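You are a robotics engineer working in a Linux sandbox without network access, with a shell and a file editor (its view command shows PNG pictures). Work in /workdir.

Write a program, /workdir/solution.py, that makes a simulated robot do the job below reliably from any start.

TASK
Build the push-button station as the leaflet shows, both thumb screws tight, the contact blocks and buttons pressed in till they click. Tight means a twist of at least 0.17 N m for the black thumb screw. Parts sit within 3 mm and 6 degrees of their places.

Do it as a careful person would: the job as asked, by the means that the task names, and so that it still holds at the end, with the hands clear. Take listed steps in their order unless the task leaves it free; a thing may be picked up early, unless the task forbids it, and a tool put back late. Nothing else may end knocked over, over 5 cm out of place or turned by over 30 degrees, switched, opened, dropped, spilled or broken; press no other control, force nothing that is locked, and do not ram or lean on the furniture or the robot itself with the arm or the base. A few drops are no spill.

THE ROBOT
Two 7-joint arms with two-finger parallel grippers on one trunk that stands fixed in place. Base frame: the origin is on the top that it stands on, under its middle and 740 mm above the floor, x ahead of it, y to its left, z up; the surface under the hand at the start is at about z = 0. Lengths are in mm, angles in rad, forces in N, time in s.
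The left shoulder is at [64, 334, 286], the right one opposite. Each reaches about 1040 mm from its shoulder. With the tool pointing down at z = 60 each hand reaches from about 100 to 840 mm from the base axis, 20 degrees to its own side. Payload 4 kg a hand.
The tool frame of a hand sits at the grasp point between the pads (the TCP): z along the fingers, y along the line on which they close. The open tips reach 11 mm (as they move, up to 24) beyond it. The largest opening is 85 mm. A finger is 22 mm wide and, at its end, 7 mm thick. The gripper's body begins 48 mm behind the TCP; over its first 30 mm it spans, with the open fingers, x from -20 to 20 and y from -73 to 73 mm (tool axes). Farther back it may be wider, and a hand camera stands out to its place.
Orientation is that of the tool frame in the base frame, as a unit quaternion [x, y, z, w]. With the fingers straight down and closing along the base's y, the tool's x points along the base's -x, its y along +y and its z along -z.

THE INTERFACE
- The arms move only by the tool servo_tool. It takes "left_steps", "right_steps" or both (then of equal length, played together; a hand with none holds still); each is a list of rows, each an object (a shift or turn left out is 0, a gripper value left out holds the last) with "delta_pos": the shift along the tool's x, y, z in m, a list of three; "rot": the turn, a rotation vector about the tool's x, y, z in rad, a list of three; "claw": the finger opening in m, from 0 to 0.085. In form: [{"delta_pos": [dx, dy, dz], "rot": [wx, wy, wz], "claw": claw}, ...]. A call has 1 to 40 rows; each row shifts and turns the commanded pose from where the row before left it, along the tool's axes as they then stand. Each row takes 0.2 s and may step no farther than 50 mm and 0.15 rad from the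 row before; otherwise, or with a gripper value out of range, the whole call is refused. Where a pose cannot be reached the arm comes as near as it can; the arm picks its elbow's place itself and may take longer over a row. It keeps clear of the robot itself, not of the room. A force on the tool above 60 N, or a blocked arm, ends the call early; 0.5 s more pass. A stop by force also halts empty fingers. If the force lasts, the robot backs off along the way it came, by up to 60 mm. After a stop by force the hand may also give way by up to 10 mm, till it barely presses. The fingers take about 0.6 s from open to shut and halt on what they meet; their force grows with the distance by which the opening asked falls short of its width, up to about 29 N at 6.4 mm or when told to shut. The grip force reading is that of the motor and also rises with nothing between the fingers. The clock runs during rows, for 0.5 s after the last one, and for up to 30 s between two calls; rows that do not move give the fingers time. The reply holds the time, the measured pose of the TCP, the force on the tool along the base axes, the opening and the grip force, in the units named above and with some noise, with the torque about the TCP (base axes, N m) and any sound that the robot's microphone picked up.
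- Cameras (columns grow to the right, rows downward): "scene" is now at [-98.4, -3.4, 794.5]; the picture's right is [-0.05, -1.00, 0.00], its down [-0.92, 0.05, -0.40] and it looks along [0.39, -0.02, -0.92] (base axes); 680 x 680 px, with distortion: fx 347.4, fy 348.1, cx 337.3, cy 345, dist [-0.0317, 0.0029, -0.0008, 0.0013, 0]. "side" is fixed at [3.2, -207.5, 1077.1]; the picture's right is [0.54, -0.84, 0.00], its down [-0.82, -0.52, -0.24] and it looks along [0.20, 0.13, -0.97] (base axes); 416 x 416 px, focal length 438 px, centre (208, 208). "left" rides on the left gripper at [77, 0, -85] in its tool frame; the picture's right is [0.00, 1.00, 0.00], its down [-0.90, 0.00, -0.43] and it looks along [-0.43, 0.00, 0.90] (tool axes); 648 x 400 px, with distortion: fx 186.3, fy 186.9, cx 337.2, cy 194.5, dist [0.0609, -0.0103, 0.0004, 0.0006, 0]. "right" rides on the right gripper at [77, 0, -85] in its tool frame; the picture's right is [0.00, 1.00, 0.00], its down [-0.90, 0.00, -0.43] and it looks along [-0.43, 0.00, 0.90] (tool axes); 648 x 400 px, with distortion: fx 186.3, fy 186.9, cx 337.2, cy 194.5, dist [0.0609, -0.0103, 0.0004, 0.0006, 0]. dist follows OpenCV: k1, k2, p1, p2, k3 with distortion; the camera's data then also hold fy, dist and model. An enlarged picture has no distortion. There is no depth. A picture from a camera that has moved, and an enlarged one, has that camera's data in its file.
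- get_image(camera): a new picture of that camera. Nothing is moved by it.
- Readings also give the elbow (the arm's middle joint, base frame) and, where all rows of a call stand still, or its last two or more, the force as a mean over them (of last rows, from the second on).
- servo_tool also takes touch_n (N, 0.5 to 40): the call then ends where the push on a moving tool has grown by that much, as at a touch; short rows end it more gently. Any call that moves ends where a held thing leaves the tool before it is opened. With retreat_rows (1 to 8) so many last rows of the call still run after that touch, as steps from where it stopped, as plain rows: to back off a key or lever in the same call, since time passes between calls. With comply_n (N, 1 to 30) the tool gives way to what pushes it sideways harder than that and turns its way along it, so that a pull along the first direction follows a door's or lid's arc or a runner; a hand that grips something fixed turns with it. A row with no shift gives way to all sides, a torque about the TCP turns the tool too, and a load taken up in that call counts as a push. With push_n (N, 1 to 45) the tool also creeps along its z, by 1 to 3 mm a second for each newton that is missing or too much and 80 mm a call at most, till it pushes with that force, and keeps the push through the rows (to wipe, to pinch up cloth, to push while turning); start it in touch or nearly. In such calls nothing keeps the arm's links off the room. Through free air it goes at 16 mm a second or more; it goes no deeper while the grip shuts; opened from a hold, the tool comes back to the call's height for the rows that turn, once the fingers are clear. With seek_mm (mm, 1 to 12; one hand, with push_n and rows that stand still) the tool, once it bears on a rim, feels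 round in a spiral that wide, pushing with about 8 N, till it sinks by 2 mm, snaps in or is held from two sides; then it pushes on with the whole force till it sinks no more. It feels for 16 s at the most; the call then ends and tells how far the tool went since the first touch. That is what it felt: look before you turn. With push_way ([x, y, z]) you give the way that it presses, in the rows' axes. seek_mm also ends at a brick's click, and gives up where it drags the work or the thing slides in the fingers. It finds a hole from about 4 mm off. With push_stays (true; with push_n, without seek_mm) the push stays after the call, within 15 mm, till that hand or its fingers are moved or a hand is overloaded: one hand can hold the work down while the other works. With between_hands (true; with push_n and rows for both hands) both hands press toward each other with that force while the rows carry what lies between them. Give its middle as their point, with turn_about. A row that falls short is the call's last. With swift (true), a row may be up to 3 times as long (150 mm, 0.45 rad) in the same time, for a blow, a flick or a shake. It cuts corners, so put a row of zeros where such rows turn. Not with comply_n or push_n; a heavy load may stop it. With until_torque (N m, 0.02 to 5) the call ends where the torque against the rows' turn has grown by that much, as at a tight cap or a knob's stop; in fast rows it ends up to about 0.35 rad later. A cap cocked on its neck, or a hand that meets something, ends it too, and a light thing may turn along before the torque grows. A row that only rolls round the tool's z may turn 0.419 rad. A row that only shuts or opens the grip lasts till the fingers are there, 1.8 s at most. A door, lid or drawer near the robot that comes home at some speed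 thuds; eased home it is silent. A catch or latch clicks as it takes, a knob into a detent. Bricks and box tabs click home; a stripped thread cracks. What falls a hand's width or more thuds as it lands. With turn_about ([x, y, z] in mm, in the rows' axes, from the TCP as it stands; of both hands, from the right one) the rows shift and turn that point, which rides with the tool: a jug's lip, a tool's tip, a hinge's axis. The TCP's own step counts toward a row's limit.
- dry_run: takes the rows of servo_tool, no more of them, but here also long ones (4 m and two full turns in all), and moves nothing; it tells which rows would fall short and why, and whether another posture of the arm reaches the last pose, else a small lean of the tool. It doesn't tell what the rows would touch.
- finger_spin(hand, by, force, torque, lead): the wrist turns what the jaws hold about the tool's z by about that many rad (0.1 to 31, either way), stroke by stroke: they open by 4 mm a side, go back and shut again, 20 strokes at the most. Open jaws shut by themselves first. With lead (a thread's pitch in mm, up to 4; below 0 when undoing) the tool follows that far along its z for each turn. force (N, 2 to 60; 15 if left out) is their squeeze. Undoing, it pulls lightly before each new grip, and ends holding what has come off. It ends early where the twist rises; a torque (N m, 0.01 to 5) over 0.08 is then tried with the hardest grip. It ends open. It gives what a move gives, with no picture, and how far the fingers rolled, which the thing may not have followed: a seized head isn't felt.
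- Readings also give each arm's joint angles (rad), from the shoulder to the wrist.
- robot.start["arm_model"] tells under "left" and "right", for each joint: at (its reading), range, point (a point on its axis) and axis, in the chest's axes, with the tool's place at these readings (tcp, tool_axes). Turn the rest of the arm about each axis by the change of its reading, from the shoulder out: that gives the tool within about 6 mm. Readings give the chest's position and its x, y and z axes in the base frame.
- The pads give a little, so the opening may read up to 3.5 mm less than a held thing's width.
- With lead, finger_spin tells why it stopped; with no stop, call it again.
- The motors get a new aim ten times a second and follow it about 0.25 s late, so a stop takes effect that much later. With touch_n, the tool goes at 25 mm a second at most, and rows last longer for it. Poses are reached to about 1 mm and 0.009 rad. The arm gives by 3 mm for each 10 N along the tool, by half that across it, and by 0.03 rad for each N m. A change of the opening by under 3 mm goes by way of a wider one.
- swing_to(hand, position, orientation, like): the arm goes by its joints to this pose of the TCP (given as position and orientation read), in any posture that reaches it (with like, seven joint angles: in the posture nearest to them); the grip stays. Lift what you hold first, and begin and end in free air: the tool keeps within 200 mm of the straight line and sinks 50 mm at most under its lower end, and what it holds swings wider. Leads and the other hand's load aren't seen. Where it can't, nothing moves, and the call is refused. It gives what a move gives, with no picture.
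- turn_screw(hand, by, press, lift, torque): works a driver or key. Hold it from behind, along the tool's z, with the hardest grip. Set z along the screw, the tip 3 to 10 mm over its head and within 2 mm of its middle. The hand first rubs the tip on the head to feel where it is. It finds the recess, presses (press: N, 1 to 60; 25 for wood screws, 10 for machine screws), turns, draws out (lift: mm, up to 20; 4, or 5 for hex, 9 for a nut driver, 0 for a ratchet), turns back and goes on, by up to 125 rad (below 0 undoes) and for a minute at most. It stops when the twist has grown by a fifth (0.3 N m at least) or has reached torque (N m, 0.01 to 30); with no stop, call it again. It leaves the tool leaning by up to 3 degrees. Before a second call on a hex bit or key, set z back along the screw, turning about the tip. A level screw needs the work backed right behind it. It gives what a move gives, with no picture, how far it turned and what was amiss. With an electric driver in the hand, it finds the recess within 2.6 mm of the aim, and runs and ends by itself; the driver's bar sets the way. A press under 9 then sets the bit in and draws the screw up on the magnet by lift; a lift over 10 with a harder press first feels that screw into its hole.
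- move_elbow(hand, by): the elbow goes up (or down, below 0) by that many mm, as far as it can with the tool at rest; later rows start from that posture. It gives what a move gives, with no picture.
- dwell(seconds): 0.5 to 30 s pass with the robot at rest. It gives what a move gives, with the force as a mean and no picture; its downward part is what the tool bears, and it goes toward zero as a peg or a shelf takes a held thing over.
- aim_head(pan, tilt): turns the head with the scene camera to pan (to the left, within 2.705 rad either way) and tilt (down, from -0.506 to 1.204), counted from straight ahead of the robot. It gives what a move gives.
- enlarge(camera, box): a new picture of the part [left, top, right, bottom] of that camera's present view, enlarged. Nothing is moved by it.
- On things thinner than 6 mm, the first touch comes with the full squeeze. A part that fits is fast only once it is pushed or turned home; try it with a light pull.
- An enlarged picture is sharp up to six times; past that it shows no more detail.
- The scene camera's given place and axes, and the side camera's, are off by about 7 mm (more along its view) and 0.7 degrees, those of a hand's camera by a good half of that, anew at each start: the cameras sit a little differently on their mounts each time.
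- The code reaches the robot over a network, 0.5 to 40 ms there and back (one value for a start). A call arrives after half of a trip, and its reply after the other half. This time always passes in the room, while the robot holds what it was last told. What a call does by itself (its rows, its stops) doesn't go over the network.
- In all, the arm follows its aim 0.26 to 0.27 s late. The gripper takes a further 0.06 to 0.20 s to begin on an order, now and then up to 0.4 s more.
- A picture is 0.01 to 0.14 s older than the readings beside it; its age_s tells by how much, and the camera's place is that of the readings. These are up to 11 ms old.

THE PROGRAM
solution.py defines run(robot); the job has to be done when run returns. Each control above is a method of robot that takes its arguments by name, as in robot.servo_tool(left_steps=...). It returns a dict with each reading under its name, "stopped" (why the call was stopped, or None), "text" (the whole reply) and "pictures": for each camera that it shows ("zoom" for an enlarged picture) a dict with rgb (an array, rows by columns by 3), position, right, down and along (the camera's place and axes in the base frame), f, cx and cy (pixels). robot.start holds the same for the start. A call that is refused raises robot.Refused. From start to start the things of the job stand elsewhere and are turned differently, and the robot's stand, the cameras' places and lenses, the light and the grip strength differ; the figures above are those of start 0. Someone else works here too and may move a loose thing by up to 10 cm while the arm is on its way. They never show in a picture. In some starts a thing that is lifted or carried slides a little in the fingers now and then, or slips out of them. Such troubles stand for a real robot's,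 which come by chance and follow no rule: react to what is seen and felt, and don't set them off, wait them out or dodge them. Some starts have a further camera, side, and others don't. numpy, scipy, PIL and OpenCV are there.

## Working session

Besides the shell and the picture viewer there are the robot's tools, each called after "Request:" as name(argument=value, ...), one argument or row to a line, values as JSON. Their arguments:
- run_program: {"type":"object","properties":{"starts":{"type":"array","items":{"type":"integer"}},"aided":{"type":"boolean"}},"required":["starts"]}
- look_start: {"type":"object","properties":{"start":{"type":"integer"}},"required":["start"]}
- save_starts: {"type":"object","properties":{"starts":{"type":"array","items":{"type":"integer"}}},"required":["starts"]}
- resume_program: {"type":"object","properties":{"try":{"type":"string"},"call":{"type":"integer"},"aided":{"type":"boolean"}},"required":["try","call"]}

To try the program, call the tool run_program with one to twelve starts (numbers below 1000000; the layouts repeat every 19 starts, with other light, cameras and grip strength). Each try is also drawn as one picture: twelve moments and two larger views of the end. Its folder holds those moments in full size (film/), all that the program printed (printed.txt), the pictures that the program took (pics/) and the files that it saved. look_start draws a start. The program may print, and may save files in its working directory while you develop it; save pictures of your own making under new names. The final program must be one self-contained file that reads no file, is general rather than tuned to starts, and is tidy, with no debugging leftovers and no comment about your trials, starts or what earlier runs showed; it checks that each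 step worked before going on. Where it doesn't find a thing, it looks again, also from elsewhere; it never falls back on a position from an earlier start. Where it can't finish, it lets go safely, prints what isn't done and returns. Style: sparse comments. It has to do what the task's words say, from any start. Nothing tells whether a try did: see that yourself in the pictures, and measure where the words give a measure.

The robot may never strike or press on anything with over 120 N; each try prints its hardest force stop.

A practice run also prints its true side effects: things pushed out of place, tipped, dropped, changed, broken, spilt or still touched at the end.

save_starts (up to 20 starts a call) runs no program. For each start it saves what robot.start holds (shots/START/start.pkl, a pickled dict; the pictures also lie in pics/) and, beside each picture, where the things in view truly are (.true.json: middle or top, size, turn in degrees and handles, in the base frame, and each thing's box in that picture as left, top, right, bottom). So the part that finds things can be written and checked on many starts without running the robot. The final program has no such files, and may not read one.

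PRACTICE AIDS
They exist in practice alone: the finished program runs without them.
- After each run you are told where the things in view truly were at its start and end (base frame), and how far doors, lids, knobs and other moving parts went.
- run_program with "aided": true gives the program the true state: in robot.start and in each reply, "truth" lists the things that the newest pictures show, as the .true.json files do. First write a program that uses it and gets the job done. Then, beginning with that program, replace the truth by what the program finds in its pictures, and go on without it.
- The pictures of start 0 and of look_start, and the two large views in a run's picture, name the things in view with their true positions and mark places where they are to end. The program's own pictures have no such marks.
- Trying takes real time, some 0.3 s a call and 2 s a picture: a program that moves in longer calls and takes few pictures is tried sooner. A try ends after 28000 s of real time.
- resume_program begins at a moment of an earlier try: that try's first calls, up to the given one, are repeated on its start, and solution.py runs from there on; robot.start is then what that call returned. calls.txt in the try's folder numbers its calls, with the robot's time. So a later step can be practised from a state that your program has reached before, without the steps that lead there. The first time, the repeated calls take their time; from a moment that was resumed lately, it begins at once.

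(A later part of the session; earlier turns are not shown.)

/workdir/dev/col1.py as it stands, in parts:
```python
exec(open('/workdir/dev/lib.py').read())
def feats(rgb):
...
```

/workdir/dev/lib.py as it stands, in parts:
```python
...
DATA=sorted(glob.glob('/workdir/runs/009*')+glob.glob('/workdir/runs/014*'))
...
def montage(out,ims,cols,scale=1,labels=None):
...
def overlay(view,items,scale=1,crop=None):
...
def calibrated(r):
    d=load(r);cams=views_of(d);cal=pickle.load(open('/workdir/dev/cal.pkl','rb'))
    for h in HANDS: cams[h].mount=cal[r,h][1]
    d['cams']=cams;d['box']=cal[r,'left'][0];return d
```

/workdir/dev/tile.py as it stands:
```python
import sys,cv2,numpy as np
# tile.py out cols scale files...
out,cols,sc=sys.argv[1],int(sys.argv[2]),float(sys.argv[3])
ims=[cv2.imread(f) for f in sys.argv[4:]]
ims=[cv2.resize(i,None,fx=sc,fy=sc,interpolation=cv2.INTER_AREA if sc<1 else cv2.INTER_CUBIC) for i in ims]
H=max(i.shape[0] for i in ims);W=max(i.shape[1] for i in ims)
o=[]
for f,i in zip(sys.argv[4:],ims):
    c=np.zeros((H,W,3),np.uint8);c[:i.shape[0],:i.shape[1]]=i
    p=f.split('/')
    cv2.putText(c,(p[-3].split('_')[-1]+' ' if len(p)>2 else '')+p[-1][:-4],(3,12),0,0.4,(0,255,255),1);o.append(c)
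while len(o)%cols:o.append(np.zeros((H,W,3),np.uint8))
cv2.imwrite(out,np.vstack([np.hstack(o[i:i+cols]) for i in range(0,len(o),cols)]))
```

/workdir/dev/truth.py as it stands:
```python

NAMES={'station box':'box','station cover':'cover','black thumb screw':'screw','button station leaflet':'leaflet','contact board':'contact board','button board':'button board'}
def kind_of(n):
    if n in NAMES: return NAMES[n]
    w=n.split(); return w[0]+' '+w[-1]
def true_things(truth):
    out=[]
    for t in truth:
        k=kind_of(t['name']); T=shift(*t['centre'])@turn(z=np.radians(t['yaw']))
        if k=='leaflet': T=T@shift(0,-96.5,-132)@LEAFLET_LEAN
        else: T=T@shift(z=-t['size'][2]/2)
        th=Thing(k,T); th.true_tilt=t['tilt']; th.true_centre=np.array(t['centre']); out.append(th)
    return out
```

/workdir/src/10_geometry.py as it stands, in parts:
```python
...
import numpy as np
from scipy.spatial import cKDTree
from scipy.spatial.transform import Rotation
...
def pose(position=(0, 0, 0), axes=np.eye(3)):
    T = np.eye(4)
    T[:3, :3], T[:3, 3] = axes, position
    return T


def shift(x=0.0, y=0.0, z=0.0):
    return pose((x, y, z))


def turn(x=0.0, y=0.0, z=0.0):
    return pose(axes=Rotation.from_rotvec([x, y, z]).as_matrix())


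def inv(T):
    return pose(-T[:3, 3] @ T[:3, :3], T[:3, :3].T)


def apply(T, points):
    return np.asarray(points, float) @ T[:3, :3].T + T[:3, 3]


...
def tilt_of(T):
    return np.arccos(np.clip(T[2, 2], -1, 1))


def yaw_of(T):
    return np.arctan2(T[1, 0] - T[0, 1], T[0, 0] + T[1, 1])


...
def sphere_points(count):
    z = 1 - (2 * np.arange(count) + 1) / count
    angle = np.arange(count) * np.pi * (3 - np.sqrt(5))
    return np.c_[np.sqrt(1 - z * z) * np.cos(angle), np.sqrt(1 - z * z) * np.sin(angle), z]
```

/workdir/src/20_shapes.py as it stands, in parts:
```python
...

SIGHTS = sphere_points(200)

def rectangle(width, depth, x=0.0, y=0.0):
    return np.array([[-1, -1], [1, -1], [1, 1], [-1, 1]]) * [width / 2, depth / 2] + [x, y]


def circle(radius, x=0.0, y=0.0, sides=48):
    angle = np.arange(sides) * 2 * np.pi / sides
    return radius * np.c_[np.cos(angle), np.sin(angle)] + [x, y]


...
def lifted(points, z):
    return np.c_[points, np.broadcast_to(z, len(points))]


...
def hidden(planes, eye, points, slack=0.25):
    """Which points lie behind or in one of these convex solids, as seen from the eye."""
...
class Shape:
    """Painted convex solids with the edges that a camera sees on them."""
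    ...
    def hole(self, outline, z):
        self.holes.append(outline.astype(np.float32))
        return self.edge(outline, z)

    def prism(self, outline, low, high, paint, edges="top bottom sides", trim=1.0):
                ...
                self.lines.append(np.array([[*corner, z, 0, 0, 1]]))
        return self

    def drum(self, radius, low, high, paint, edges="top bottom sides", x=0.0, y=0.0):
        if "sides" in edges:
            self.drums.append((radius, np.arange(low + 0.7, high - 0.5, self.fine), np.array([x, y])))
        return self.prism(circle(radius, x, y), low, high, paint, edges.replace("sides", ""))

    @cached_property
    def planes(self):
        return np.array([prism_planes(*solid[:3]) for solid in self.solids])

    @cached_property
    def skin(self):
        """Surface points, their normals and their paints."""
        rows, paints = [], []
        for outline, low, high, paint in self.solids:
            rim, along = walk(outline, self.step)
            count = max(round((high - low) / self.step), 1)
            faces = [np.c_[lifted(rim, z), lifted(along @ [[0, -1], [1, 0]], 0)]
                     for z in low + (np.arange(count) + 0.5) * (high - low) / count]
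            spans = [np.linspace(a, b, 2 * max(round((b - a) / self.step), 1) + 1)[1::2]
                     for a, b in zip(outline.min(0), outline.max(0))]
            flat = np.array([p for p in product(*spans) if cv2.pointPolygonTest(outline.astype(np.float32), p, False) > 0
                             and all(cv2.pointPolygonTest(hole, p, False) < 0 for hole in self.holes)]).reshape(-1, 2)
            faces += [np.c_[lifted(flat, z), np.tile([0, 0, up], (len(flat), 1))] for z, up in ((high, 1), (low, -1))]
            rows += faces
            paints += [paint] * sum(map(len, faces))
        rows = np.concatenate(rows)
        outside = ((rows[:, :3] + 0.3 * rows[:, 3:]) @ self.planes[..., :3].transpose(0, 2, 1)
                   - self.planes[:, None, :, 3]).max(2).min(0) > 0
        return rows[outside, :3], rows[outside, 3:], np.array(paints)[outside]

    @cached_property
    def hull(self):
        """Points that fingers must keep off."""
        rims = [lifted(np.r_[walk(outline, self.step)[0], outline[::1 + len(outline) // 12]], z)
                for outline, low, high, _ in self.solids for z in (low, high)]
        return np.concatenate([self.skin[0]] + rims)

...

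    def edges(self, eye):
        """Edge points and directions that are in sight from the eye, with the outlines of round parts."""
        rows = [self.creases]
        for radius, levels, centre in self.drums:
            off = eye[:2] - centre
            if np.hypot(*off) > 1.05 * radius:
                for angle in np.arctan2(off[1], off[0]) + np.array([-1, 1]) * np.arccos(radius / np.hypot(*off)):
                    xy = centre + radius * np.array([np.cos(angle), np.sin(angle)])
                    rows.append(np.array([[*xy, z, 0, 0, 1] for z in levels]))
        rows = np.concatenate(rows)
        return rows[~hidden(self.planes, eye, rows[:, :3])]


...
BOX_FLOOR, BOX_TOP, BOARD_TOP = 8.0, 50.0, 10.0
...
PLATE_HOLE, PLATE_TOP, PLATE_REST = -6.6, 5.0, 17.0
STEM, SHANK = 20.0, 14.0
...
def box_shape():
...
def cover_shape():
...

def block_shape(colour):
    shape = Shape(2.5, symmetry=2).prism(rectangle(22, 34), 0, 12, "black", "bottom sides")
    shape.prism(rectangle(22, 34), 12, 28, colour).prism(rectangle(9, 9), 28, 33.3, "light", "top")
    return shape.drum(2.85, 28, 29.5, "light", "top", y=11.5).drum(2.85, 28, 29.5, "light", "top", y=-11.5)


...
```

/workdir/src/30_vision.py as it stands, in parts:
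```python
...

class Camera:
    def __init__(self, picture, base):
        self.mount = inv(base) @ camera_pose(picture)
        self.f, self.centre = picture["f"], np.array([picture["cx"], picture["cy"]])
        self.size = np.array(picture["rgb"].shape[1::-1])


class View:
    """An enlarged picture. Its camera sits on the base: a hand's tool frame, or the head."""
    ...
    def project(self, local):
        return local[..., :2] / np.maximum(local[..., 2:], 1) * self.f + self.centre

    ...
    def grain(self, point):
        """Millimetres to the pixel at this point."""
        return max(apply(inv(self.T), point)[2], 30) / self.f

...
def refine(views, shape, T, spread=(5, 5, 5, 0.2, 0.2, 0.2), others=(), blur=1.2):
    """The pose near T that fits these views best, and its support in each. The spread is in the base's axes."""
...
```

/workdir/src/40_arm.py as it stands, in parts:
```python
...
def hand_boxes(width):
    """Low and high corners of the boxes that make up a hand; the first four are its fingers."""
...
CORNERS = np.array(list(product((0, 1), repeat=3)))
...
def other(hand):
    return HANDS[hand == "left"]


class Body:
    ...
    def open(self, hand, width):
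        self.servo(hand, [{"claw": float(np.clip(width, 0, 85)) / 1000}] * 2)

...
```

View /workdir/v/a.png

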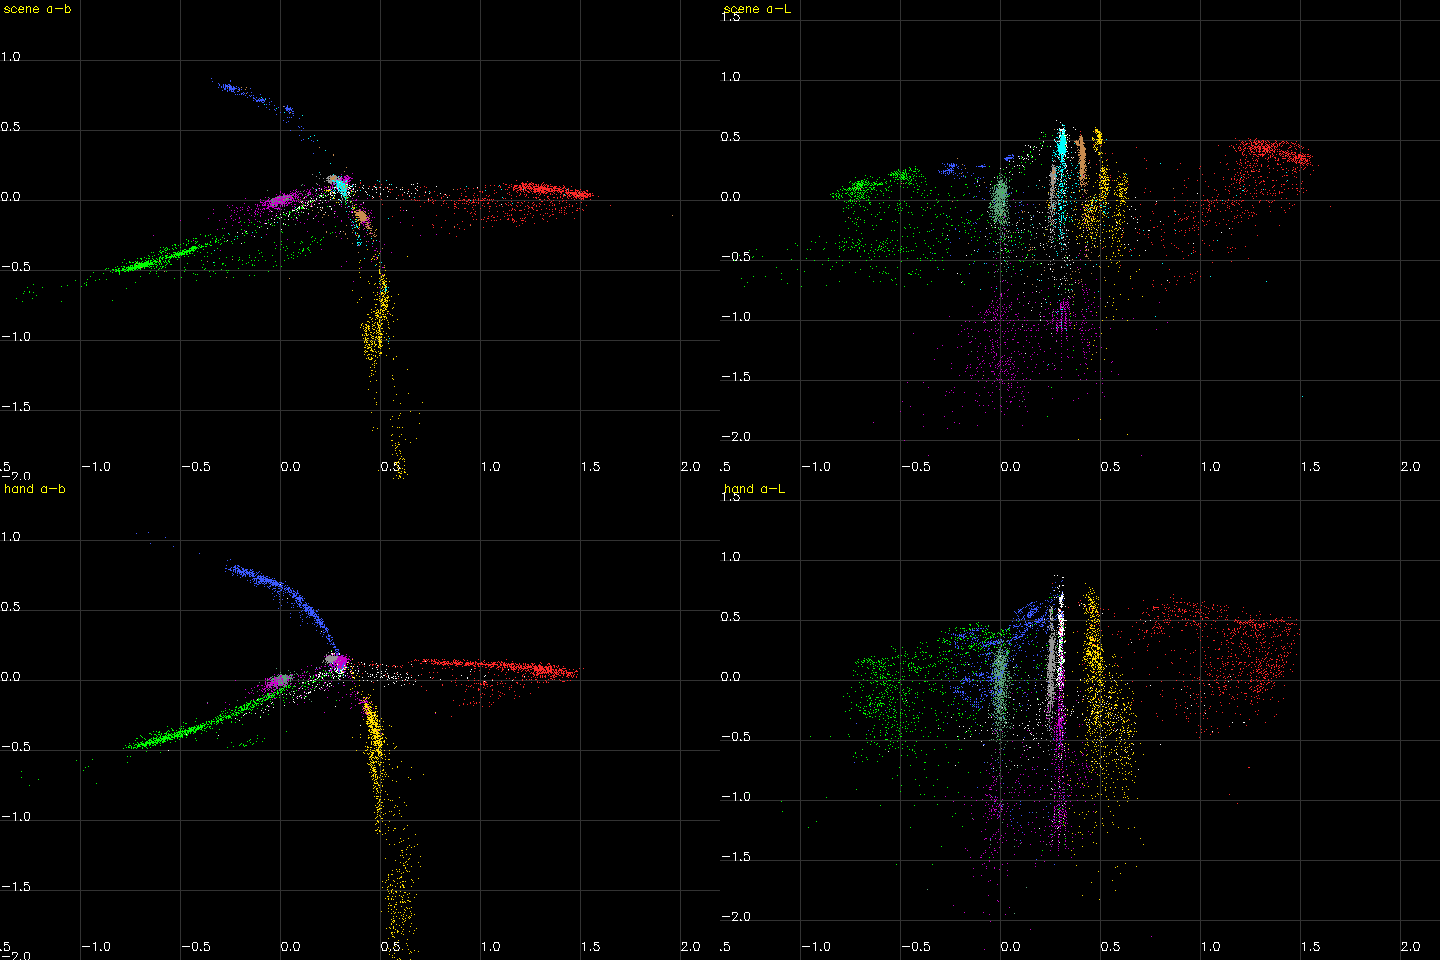

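```bash
cd /workdir && python3 - <<'EOF'
s=open('/workdir/src/20_shapes.py').read()
a=s.index("    @cached_property\n    def patches");b=s.index("    @cached_property\n    def creases")
s=s[:a]+'''    @cached_property
    def aspects(self):
        """For each of SIGHTS: a sample of the visible skin with its paints and area, and of the edges with their length."""
        def sample(weights):
            return np.searchsorted(np.cumsum(weights), (np.arange(72) + 0.5) / 72 * weights.sum()) % len(weights)

        points, normals, paints = (a[self.skin[2] != ""] for a in self.skin)
        some, found = np.sort(np.random.default_rng(0).permutation(len(points))[:300]), []
        for way in SIGHTS:
            areas = np.maximum(normals[some] @ way, 0) * self.step ** 2 * len(points) / len(some)
            areas[areas > 0] *= ~hidden(self.planes, way * 2000, points[some[areas > 0]])
            rows = self.edges(way * 2000, 2)
            lengths = np.sqrt(np.maximum(1 - (rows[:, 3:] @ way) ** 2, 0)) * 2 * self.fine
            skin, rows = some[sample(areas)], rows[sample(lengths)]
            found.append((points[skin] - self.middle, [PAINTS.index(p) for p in paints[skin]], areas.sum(),
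                          rows[:, :3] - self.middle, rows[:, 3:], lengths.sum()))
        return [np.array(a, int if i == 1 else np.float32) for i, a in enumerate(zip(*found))]

    @cached_property
    def corners(self):
        rims = np.concatenate([lifted(outline, z) for outline, low, high, _ in self.solids for z in (low, high)])
        return rims[ConvexHull(rims).vertices]

'''+s[b:]
s=s.replace("def edges(self, eye):","def edges(self, eye, every=1):").replace("rows = np.concatenate(rows)\n        return rows[~hidden","rows = np.concatenate(rows)[::every]\n        return rows[~hidden")
s=s.replace("SIGHTS = sphere_points(200)",'SIGHTS = sphere_points(160)\nPAINTS = ("own", "black", "pale", "yellow", "wood")')
s=s.replace('"light"','"pale"').replace('"grey"','"pale"')
a=s.index("def block_shape");
s=s[:a]+'''def block_shape():
    shape = Shape(2.5, symmetry=2).prism(rectangle(21.9, 33.9), 0, 12.2, "black", "bottom sides")
    shape.prism(rectangle(21.8, 33.8), 12.2, 27.9, "own").prism(rectangle(9, 9), 27.9, 33.3, "pale", "top")
    return shape.drum(2.85, 27.9, 29.5, "pale", "top", y=11.5).drum(2.85, 27.9, 29.5, "pale", "top", y=-11.5)


def screw_shape():
    shape = Shape(2, symmetry=0).drum(2.3, 0, SHANK, "", "bottom sides").drum(5.4, SHANK, 20, "", "bottom sides")
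    return shape.drum(11.25, 20, 32, "black")


def plate_shape():
    shape = Shape(2.5).prism(rectangle(35.8, 46.8), 0, PLATE_TOP, "own").hole(circle(11.7, 0, PLATE_HOLE), PLATE_TOP)
    shape.prism(rectangle(35.8, 11.8, 0, 17.5), PLATE_TOP, 9.7, "own", "top sides")
    return shape.prism(rectangle(33.1, 9.7, 0, 17.5), 9.7, 9.8, "pale", "top")


def button_shape(mushroom):
    shape = Shape(2.5, symmetry=0).drum(11, 0.4, STEM, "black").drum(15, STEM, 31.2, "").drum(13.9, 31.2, 33, "", "top")
    if mushroom:
        return shape.drum(11, 33, 36.5, "own", "sides").drum(17.4, 36.5, 45.7, "own").drum(14.5, 45.7, 49, "own", "")
    return shape.drum(11.8, 33, 34, "own", "top")


def contact_board_shape():
    shape = Shape(4, 5).prism(rectangle(230, 200), 0, BOARD_TOP, "wood", "top", 4)
    for y in (-72, -17):
        shape.drum(8, BOARD_TOP, 25, "wood", "top", -87, y)
    return shape


def button_board_shape():
    shape = Shape(4, 5).prism(rectangle(210, 200), 0, BOARD_TOP, "wood", "top", 4)
    for x in (-68, 0, 68):
        shape.drum(17, BOARD_TOP, 31, "wood", "top", x, 48)
        for side in (-15, 15):
            shape.prism(rectangle(4, 30, x + side, -53.5), BOARD_TOP, PLATE_REST, "", "")
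    return shape


def leaflet_shape():
    return Shape(10, 8).prism(rectangle(420, 297, 0, 148.5), -3, 0, "pale", "top", 8)


COLOURS = ("green", "red", "blue")
SHAPES = {"box": box_shape(), "cover": cover_shape(), "screw": screw_shape(), "leaflet": leaflet_shape(),
          "contact board": contact_board_shape(), "button board": button_board_shape(), "red button": button_shape(True),
          **dict.fromkeys(("green button", "blue button"), button_shape(False)),
          **dict.fromkeys(("green block", "red block"), block_shape()),
          **dict.fromkeys(("green plate", "red plate", "blue plate"), plate_shape())}

# The ways in which each sort of part can lie, the upright one first.
RESTS = {sort: [turn(x=np.radians(x)) @ turn(y=np.radians(y)) for x, y in ways] for sort, ways in {
    "block": ((0, 0), (0, 90), (90, 0), (180, 0)), "screw": ((0, 0), (66, 0), (90, 0), (180, 0)),
    "button": ((0, 0), (86, 0), (180, 0)), "plate": ((0, 0), (-90, 0), (0, 90), (0, -90), (188, 0)),
    "cover": ((0, 0), (180, 0))}.items()}


class Thing:
    def __init__(self, kind, T):
        self.kind, self.T, self.fitted = kind, T, False
        self.shape, self.sort = SHAPES[kind], kind.split()[-1]

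    @property
    def middle(self):
        return apply(self.T, self.shape.middle)

    @property
    def corners(self):
        return apply(self.T, self.shape.corners)


'''
open('/workdir/src/20_shapes.py','w').write(s)
s=open('/workdir/src/10_geometry.py').read()
s=s.replace("from scipy.spatial import cKDTree","from scipy.spatial import ConvexHull, cKDTree")
open('/workdir/src/10_geometry.py','w').write(s)

s=open('/workdir/src/30_vision.py').read()
s=s.replace('''        self.size = np.array(picture["rgb"].shape[1::-1])

''','''        self.size = np.array(picture["rgb"].shape[1::-1])
        self.table = table_tone(tones(picture["rgb"]), np.array([-0.3, -0.17, 4.8]), 0.05)

''')
s=s.replace('''class Camera:''','''def ramp(x, low, high):
    return np.clip((x - low) / (high - low), 0, 1)


def tones(rgb):
    """Red and blue against green, and brightness, all as logarithms."""
    r, g, b = cv2.split(np.log(rgb.astype(np.float32) + 8))
    return cv2.merge([r - g, b - g, np.maximum(np.maximum(r, g), b)])


def table_tone(tone, guess, share):
    tone = tone[::3, ::3].reshape(-1, 3)
    for window in ([0.17, 0.13, 0.8], [0.07, 0.06, 0.7]):
        close = (np.abs(tone - guess) < window).all(1)
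        if close.mean() > share:
            guess = np.median(tone[close], axis=0)
    return guess


def paint_maps(rgb, table):
    """How much each pixel looks like each paint, from 0 to 1, with the green table top as the reference."""
    tone = tones(rgb)
    p, q, light = cv2.split(tone - np.float32([table[0] + 0.3, table[1] + 0.13, table_tone(tone, table, 0.15)[2]]))
    lit, neutral = ramp(light, -1.3, -0.9), ramp(np.hypot(p, 1.3 * q), 0.2, 0.13)
    maps = {"red": ramp(p, 0.25, 0.5) * ramp(q + 0.6 * p, -0.1, 0.1) * lit,
            "green": ramp(-q, 0.2, 0.32) * ramp(-p, 0.05, 0.2) * lit,
            "blue": ramp(q, 0.1, 0.25) * lit,
            "yellow": ramp(-q, 0.4, 0.6) * ramp(p, 0, 0.1) * ramp(-q - p, 0, 0.2),
            "wood": ramp(np.hypot(p - 0.11, 0.7 * (q + 0.27)), 0.14, 0.09) * lit,
            "table": ramp(np.hypot(0.6 * (p + 0.3), q + 0.13), 0.12, 0.07) * lit,
            "pale": neutral * ramp(light, -0.8, -0.5)}
    dark = ramp(-light, 0.55, 0.85) * (1 - np.maximum(np.maximum(maps["red"], maps["green"]), maps["blue"]))
    return {**maps, "black": np.maximum(dark, 0.55 * neutral * ramp(light, 0.5, 0)), "dark": dark}


class Camera:''',1)
s=s.replace('''    @cached_property
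    def slopes''','''    def silhouette(self, solids, scale=1.0):
        """The mask of some convex solids, each given by its corners."""
        mask = np.zeros(np.round(self.size[::-1] * scale).astype(int), np.uint8)
        for corners in solids:
            local = apply(inv(self.T), corners)
            if local[:, 2].max() > 20:
                pixels = np.clip((self.project(local) + 0.5) * scale - 0.5, -2e4, 2e4)
                cv2.fillConvexPoly(mask, cv2.convexHull(np.round(pixels).astype(np.int32)), 1)
        return mask > 0

    @property
    def hand(self):
        return [] if self.width is None else apply(self.base, hand_boxes(round(self.width))[:8, CORNERS, [0, 1, 2]])

    @cached_property
    def paints(self):
        return paint_maps(cv2.GaussianBlur(self.rgb, (0, 0), 0.8), self.camera.table)

    @cached_property
    def slopes''')
s+='''class Clues:
    """Coarse maps of a view on which many poses can be scored at once."""

    def __init__(self, view, point, grain, others=()):
        self.view, self.depth = view, view.grain(point) * view.f
        self.scale = min(view.grain(point) / grain, 1.0)
        self.unit = grain / 0.6
        self.size = np.round(view.size * self.scale).astype(int)
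        self.free = ~view.silhouette([*view.hand, *others], self.scale)
        small = cv2.GaussianBlur(self.shrunk(np.log(view.rgb.astype(np.float32) + 30)), (0, 0), 0.6)
        dx, dy = (cv2.Sobel(small, -1, d, 1 - d, scale=1000 / 8) for d in (1, 0))
        best = (dx * dx + dy * dy).argmax(2)[..., None]
        dx, dy = (np.take_along_axis(d, best, 2)[..., 0] for d in (dx, dy))
        edges = (cv2.Canny(dx.astype(np.int16), dy.astype(np.int16), 14, 28, L2gradient=True) > 0) & self.free
        angle = np.arctan2(dx, -dy)
        self.gaps = [cv2.distanceTransform(np.uint8(~edges | (np.abs(np.cos(angle - way)) < 0.92)), cv2.DIST_L2, 3)
                     for way in np.arange(8) * np.pi / 8]
        self.nearness, self.colouring = cache(self.nearness), cache(self.colouring)

    def shrunk(self, image):
        return cv2.resize(image, tuple(self.size), interpolation=cv2.INTER_AREA)

    def framed(self, maps):
        return np.pad(np.array(maps) * self.free, ((0, 0), (1, 1), (1, 1)))

    def nearness(self, blur):
        maps = [1 / (1 + (np.minimum(gap, 99) / blur) ** 2) for gap in self.gaps]
        return self.framed([near - 0.15 - 0.6 * cv2.blur(near, (31, 31)) for near in maps])

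    def colouring(self, colour):
        return self.framed([2 * self.shrunk(self.view.paints.get(colour if paint == "own" else paint, self.view.paints["pale"])) - 1
                            for paint in PAINTS])

    def spots(self, local):
        pixels = np.clip((self.view.project(local) + 0.5) * self.scale + 1, 0, self.size + 1).astype(int)
        return pixels[..., 1], pixels[..., 0]

    def score(self, kind, axes, middles, blur):
        """The evidence for each pose: in colours (square millimetres), and in edges (weighted to match)."""
        skin, paints, area, points, ways, length = SHAPES[kind].aspects
        camera = self.view.T
        turns = (axes.transpose(0, 2, 1) @ camera[:3, :3]).astype(np.float32)
        places = ((middles - camera[:3, 3]) @ camera[:3, :3]).astype(np.float32)[:, None]
        sight = (-(turns @ places.transpose(0, 2, 1))[..., 0] @ SIGHTS.T).argmax(1)
        size = self.depth / np.maximum(places[:, 0, 2], 30)
        colours = self.colouring(kind.split()[0])[(paints[sight], *self.spots(skin[sight] @ turns + places))]
        local, along = points[sight] @ turns + places, ways[sight] @ turns
        along = along[..., :2] * local[..., 2:] - local[..., :2] * along[..., 2:]
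        bins = np.round(np.arctan2(along[..., 1], along[..., 0]) * (8 / np.pi)).astype(int) % 8
        edges = self.nearness(blur)[(bins, *self.spots(local))]
        return colours.mean(1) * area[sight] * size ** 2, edges.mean(1) * length[sight] * size * 5 * self.unit


def search(clues, kind, starts, moves, turns, heights=None, keep=3):
    """The best-scoring poses near the given ones, by a random search whose steps shrink.

    moves and turns are the first steps along and about the base's axes. With heights, each pose is
    slid along its line of sight till its lowest point lies in that range.
    """
    shape, eye, random = SHAPES[kind], clues.view.T[:3, 3], np.random.default_rng(0)
    corners = (shape.corners - shape.middle)[::1 + len(shape.corners) // 48]

    def scored(axes, middles, blur):
        if heights is not None:
            lowest = middles[:, 2] + (axes[:, 2] @ corners.T).min(1)
            middles = middles + (eye - middles) * ((np.clip(lowest, *heights) - lowest) / (eye[2] - middles[:, 2]))[:, None]
        return axes, middles, sum(clues.score(kind, axes, middles, blur))

    starts = np.array(starts)
    axes, middles, scores = scored(starts[:, :3, :3], starts[:, :3, :3] @ shape.middle + starts[:, :3, 3], 5)
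    for size, blur, count in ((1, 5, 24), (0.8, 5, 24), (0.6, 3, 16), (0.45, 3, 12), (0.35, 3, 10),
                              (0.25, 1.5, 8), (0.2, 1.5, 6), (0.15, 1.5, 5), (0.1, 1.5, 4)):
        chosen = distinct(shape, axes, middles, scores, count, 3 * size * clues.unit + 1)
        tries = 600 // len(chosen)
        steps = random.normal(size=(len(chosen), tries, 6)) * size * random.uniform(0.3, 1, (len(chosen), tries, 1))
        steps[:, 0], steps[:, 1::2, 3:5] = 0, 0
        spun = Rotation.from_rotvec((steps[..., 3:] * turns).reshape(-1, 3)).as_matrix()
        axes, middles, scores = scored(spun @ axes[chosen].repeat(tries, 0),
                                       (middles[chosen, None] + steps[..., :3] * moves).reshape(-1, 3), blur)
        best = scores.reshape(-1, tries).argmax(1) + np.arange(len(chosen)) * tries
        axes, middles, scores = axes[best], middles[best], scores[best]
    return [pose(middles[i] - axes[i] @ shape.middle, axes[i]) for i in distinct(shape, axes, middles, scores, keep, 1.5)]


def distinct(shape, axes, middles, scores, count, gap):
    """The best poses that differ from each other."""
    marks = np.c_[middles, 0.6 * shape.radius * axes[:, :, 2], 0.6 * shape.radius * axes[:, :, 0] * (shape.symmetry > 0)]
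    scores, chosen = scores.astype(float), []
    while len(chosen) < count and np.isfinite(scores.max()):
        chosen.append(scores.argmax())
        scores[np.linalg.norm(marks - marks[chosen[-1]], axis=1) < gap] = -np.inf
    return chosen


class Match(Thing):
    """A thing as found in a view, with how well it fits there."""

    def __init__(self, clues, kind, T, spread, others=()):
        T, (self.support,) = refine([clues.view], SHAPES[kind], T, spread, others, 1.2 * clues.unit)
        super().__init__(kind, T)
        self.colour, edges = (float(part[0]) for part in clues.score(kind, T[None, :3, :3], self.middle[None], 1.5))
        self.score = (self.colour + edges) * self.support


def resting(kind, spot):
    """Poses of a part in all the ways that it can lie, round a spot."""
    shape, sort = SHAPES[kind], kind.split()[-1]
    offsets = 0.4 * shape.radius * np.r_[[[0, 0]], circle(1, sides=6), circle(0.5, sides=3)]
    poses = np.array([turn(z=yaw) @ rest @ shift(*-shape.middle)
                      for rest in RESTS[sort] for yaw in np.arange(24) * np.pi / 12]).repeat(len(offsets), 0)
    poses[:, :3, 3] += np.resize(lifted(offsets, 0), (len(poses), 3)) + spot
    return poses


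def recognise(view, kinds, spot, heights, others=()):
    """The best matches for a part of one of these kinds that lies about the spot, best first."""
    large = "cover" in kinds
    clues = Clues(view, spot, 1.0 if large else 0.6, [thing.corners for thing in others])
    moves, turns = ([12, 12, 4], [0.15] * 3) if large else ([5, 5, 4], [0.25] * 3)
    matches = [Match(clues, kind, T, (3, 3, 3, 0.1, 0.1, 0.1), others)
               for kind in kinds for T in search(clues, kind, resting(kind, spot), moves, turns, heights, 2)]
    return sorted(matches, key=lambda match: -match.score)


'''
open('/workdir/src/30_vision.py','w').write(s)
s=open('/workdir/dev/lib.py').read()
s+='''
def fix_scene(d):
    box=[t for t in d['things'] if t.kind=='box'][0];box.T=d['box']
    v=[l['view'] for l in d['log'] if l['cam']=='scene' and l['tag']==d['things'].index(box)][0];best=None
    c=Clues(v,box.middle,1.2);T=search(c,'box',[shift(x,y,0)@box.T for x in(-15,0,15) for y in(-15,0,15)],[8,8,0],[0,0,.03])[0]
    A,s=refine([v],box.shape,T,(8,8,10,.01,.01,.02),blur=2);v.camera.mount=inv(v.base)@box.T@inv(A)@v.base
    for c in d['cams']:
        d['cams'][c].table=table_tone(tones([l['view'] for l in d['log'] if l['cam']==c and l['tag']==d['things'].index(box)][0].rgb),np.array([-.3,-.17,4.8]),.05)
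    return s
'''
open('/workdir/dev/lib.py','w').write(s)
EOF
cat > dev/rec1.py <<'EOF'
exec(open('/workdir/dev/lib.py').read())
t0=time.time()
for k in SHAPES: SHAPES[k].aspects
print('aspects',time.time()-t0)
ims=[];lab=[];rng=np.random.default_rng(0);st={}
for r in DATA[int(sys.argv[1])::2]:
    d=calibrated(r);fix_scene(d)
    for l in d['log']:
        if not isinstance(l['tag'],int): continue
        t=d['things'][l['tag']];v=l['view']
        if t.sort=='box': continue
        c=t.kind.split()[0]
        kinds=['cover'] if c=='cover' else ['screw','green button'] if c=='screw' else [k for k in SHAPES if k.startswith(c)]
        if t.true_tilt>170: kinds=['screw',t.kind]
        others=[o for o in d['things'] if o is not t and o.sort in RESTS and np.linalg.norm(o.middle-t.middle)<150]
        t0=time.time();M=recognise(v,kinds,t.true_centre+rng.uniform(-5,5,3)*[1,1,0],(0,10),others);dt=time.time()-t0
        m=M[0];rival=max([x.score for x in M if x.kind!=m.kind]+[0]);err=m.middle-t.true_centre;te=tilt_of(m.T)*57.3-t.true_tilt
        ye=0 if t.shape.symmetry==0 or t.true_tilt>30 else ((yaw_of(m.T)-yaw_of(t.T))*57.3+180/t.shape.symmetry)%(360/t.shape.symmetry)-180/t.shape.symmetry
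        bad=m.kind!=t.kind or np.linalg.norm(err)>(7 if l['cam']=='scene' else 3) or abs(te)>(15 if l['cam']=='scene' else 4) or abs(ye)>6
        st.setdefault((t.sort,l['cam']=='scene'),[]).append((m.support,m.score,rival/max(m.score,1),np.linalg.norm(err[:2]),abs(err[2]),abs(te),dt))
        if bad:
            print(r[-3:],l['cam'],t.kind,t.true_tilt,'->',m.kind,err,f'tilt {te:.0f} yaw {ye:.0f} sup {m.support:.2f} score {m.score:.0f} col {m.colour:.0f} rival {rival:.0f}')
            ims.append(overlay(v,[(m.shape,m.T)],1,(380,380)));lab.append(r[-3:]+t.kind)
for k,a in st.items(): a=np.array(a);print(k,len(a),'med',np.median(a,0),'min',a[:,:2].min(0),'max',a[:,2:].max(0))
if ims: montage(f'v/r{sys.argv[1]}.png',ims[:20],5,.8,lab)
EOF
python3 dev/rec1.py 0 > /tmp/o0 2>&1 & python3 dev/rec1.py 1 > /tmp/o1 2>&1; wait; cat /tmp/o0 /tmp/o1
```

```text
aspects 2.775844097137451
210 scene green block 0 -> green block [ 5.99  1.35 -6.41] tilt 0 yaw -1 sup 0.94 score 1747 col 1047 rival 402
210 left red button 0 -> red button [2.38 0.98 0.69] tilt 7 yaw 0 sup 0.60 score 961 col 1077 rival 290
210 left red button 0 -> red button [ 1.12 -3.64  2.59] tilt 11 yaw 0 sup 0.54 score 892 col 1142 rival 308
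210 right blue plate 0 -> blue plate [ 0.34  0.32 -2.37] tilt 4 yaw -1 sup 0.94 score 1955 col 821 rival 88
210 right screw 0 -> green button [ 1.17  0.82 -1.82] tilt 176 yaw 0 sup 0.61 score 265 col 4 rival 245
219 left screw 0 -> green button [1.8  1.73 0.62] tilt 168 yaw 0 sup 0.65 score 632 col 423 rival 590
224 scene green block 0 -> green block [-3.17 -1.15  7.41] tilt 1 yaw -0 sup 0.92 score 1587 col 859 rival 520
224 scene screw 65 -> green button [8.23 6.18 8.57] tilt 28 yaw 0 sup 0.30 score 26 col -105 rival 21
224 left screw 0 -> green button [ 0.79  0.21 -0.15] tilt 177 yaw 0 sup 0.73 score 376 col 12 rival 276
224 left screw 0 -> green button [-1.82 -0.65  2.37] tilt 167 yaw 0 sup 0.65 score 686 col 470 rival 652
227 scene green plate 0 -> green plate [ 2.37 -2.92 -6.3 ] tilt 2 yaw 0 sup 0.83 score 1476 col 800 rival 321
227 scene green block 0 -> green block [-3.27 -1.82  6.23] tilt 1 yaw -0 sup 0.95 score 1884 col 1126 rival 459
('cover', True) 4 med [    0.93 12076.36     0.       1.76     0.44     0.63     0.41] min [    0.84 10859.39] max [0.   4.34 4.08 7.17 0.48]
('plate', True) 4 med [   0.82 1428.65    0.21    2.71    5.92    2.21    0.94] min [   0.76 1380.92] max [0.26 3.76 6.49 3.62 1.06]
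('block', True) 12 med [   0.93 1606.99    0.36    1.52    2.14    0.78    0.94] min [   0.83 1289.03] max [  0.48   6.14   7.41   2.88 189.06]
('screw', True) 8 med [  0.88 679.51   0.57   1.57   0.65   3.16   0.75] min [ 0.3  25.78] max [ 0.82 10.29  8.57 28.45  0.87]
('button', True) 12 med [   0.81 1049.26    0.11    1.1     1.35    0.59    0.77] min [  0.71 846.19] max [0.31 5.56 3.13 3.72 1.06]
('cover', False) 8 med [    0.98 13430.83     0.       0.49     0.94     0.72     0.27] min [    0.93 11556.14] max [0.   0.97 1.8  1.02 0.36]
('block', False) 22 med [   0.95 1434.1     0.29    0.42    0.33    0.67    0.68] min [  0.82 777.61] max [0.49 1.32 1.92 3.28 0.78]
('screw', False) 12 med [  0.78 415.55   0.74   0.75   0.67   2.22   0.46] min [  0.61 265.44] max [  0.95   2.49   2.37 177.42   0.51]
('button', False) 22 med [   0.93 1122.57    0.1     0.35    0.39    0.68    0.54] min [  0.54 891.56] max [ 0.35  3.81  2.59 11.25  0.79]
('plate', False) 8 med [   0.92 1615.64    0.15    0.62    0.85    0.99    0.59] min [  0.87 621.32] max [0.24 1.01 2.37 4.32 0.8 ]
```

```bash
cd /workdir && python3 - <<'EOF'
s=open('/workdir/src/30_vision.py').read()
s=s.replace("        self.nearness, self.colouring = cache(self.nearness), cache(self.colouring)\n","        self.maps = {}\n")
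s=s.replace('''        maps = [1 / (1 + (np.minimum(gap, 99) / blur) ** 2) for gap in self.gaps]
        return self.framed([near - 0.15 - 0.6 * cv2.blur(near, (31, 31)) for near in maps])
''','''        if blur not in self.maps:
            maps = (1 / (1 + (np.minimum(gap, 99) / blur) ** 2) for gap in self.gaps)
            self.maps[blur] = self.framed([near - 0.15 - 0.6 * cv2.blur(near, (31, 31)) for near in maps])
        return self.maps[blur]
''')
s=s.replace('''        return self.framed([2 * self.shrunk(self.view.paints.get(colour if paint == "own" else paint, self.view.paints["pale"])) - 1
                            for paint in PAINTS])
''','''        if colour not in self.maps:
            self.maps[colour] = self.framed([2 * self.paints.get(paint, self.paints["pale"]) - 1 for paint in (colour, *PAINTS[1:])])
        return self.maps[colour]
''')
s=s.replace('''        small = cv2.GaussianBlur(self.shrunk(np.log(view.rgb.astype(np.float32) + 30)), (0, 0), 0.6)
''','''        small = cv2.resize(view.rgb, tuple(self.size), interpolation=cv2.INTER_AREA)
        self.paints = paint_maps(small, view.camera.table)
        small = cv2.GaussianBlur(np.log(small.astype(np.float32) + 30), (0, 0), 0.6)
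''')
s=s.replace('''    def shrunk(self, image):
        return cv2.resize(image, tuple(self.size), interpolation=cv2.INTER_AREA)

''','')
s=s.replace('''    @cached_property
    def paints(self):
        return paint_maps(cv2.GaussianBlur(self.rgb, (0, 0), 0.8), self.camera.table)

''','')
s=s.replace("    tone = tones(rgb)\n    p, q,","    tone = tones(cv2.GaussianBlur(rgb, (0, 0), 0.6))\n    p, q,")
s=s.replace("return np.pad(np.array(maps) * self.free, ((0, 0), (1, 1), (1, 1)))","return np.pad(np.int8(100 * np.array(maps) * self.free), ((0, 0), (1, 1), (1, 1)))")
s=s.replace("return colours.mean(1) * area[sight] * size ** 2, edges.mean(1) * length[sight] * size * 5 * self.unit","return colours.mean(1) / 100 * area[sight] * size ** 2, edges.mean(1) / 20 * length[sight] * size * self.unit")
open('/workdir/src/30_vision.py','w').write(s)
s=open('/workdir/dev/rec1.py').read()
s=s.replace("        if bad:","        v.__dict__.pop('slopes',0)\n        if bad:")
open('/workdir/dev/rec1.py','w').write(s)
EOF
free -m; python3 dev/rec1.py 1 > /tmp/o1 2>&1; cat /tmp/o1; python3 dev/tile.py v/a.png 1 1 v/r0.png v/r1.png
```

```text
               total        used        free      shared  buff/cache   available
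Mem:            3987         338        3678          13         186        3649
Swap:              0           0           0
aspects 1.882702350616455
224 scene screw 65 -> green button [9.99 8.04 8.95] tilt 27 yaw 0 sup 0.33 score 52 col -58 rival 22
224 left screw 0 -> green button [ 0.74  0.25 -0.57] tilt 178 yaw 0 sup 0.70 score 324 col 31 rival 296
224 left screw 0 -> green button [-1.88 -0.65  2.39] tilt 167 yaw 0 sup 0.61 score 651 col 468 rival 611
224 right red button 0 -> red button [ 1.52 -0.04  0.42] tilt 8 yaw 0 sup 0.66 score 1035 col 1088 rival 320
227 scene green plate 0 -> green plate [ 2.71 -3.18 -7.07] tilt 2 yaw 0 sup 0.83 score 1434 col 785 rival 210
('cover', True) 4 med [    0.93 12106.75     0.       2.06     1.47     0.58     0.22] min [    0.84 11092.96] max [0.   4.04 3.65 7.21 0.26]
('plate', True) 4 med [   0.82 1395.44    0.21    2.28    4.64    1.99    0.61] min [   0.74 1286.65] max [0.31 4.18 7.07 3.8  0.68]
('block', True) 12 med [   0.93 1611.36    0.29    2.1     3.11    0.76    0.62] min [   0.81 1265.28] max [0.48 4.06 5.03 4.36 0.71]
('screw', True) 8 med [  0.88 671.2    0.54   1.26   0.62   2.53   0.47] min [ 0.33 52.24] max [ 0.7  12.82  8.95 27.25  0.52]
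('button', True) 12 med [   0.8  1029.28    0.1     0.82    1.35    0.54    0.61] min [  0.71 834.27] max [0.3  4.   4.51 1.17 0.84]
('cover', False) 8 med [    0.98 13366.71     0.       0.5      0.97     0.65     0.19] min [    0.93 11438.58] max [0.   0.96 1.86 1.   0.26]
('block', False) 22 med [   0.95 1446.85    0.3     0.39    0.35    0.62    0.47] min [  0.83 744.58] max [0.47 1.21 1.96 2.73 0.69]
('screw', False) 12 med [  0.86 412.11   0.7    0.65   0.9    2.46   0.3 ] min [  0.61 300.29] max [  0.94   1.99   2.39 177.51   0.43]
('button', False) 22 med [   0.92 1134.72    0.07    0.37    0.39    0.65    0.43] min [  0.66 952.83] max [0.31 1.52 1.26 7.51 0.54]
('plate', False) 8 med [   0.92 1608.87    0.15    0.64    0.77    0.79    0.5 ] min [  0.86 570.02] max [0.22 1.07 1.5  2.73 0.61][ WARN:0@0.018] global loadsave.cpp:275 findDecoder imread_('v/r0.png'): can't open/read file: check file path/integrity
Traceback (most recent call last):
  File "/workdir/dev/tile.py", line 5, in <module>
    ims=[cv2.resize(i,None,fx=sc,fy=sc,interpolation=cv2.INTER_AREA if sc<1 else cv2.INTER_CUBIC) for i in ims]
         ~~~~~~~~~~^^^^^^^^^^^^^^^^^^^^^^^^^^^^^^^^^^^^^^^^^^^^^^^^^^^^^^^^^^^^^^^^^^^^^^^^^^^^^^
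cv2.error: OpenCV(4.12.0) /io/opencv/modules/imgproc/src/resize.cpp:4208: error: (-215:Assertion failed) !ssize.empty() in function 'resize'
```

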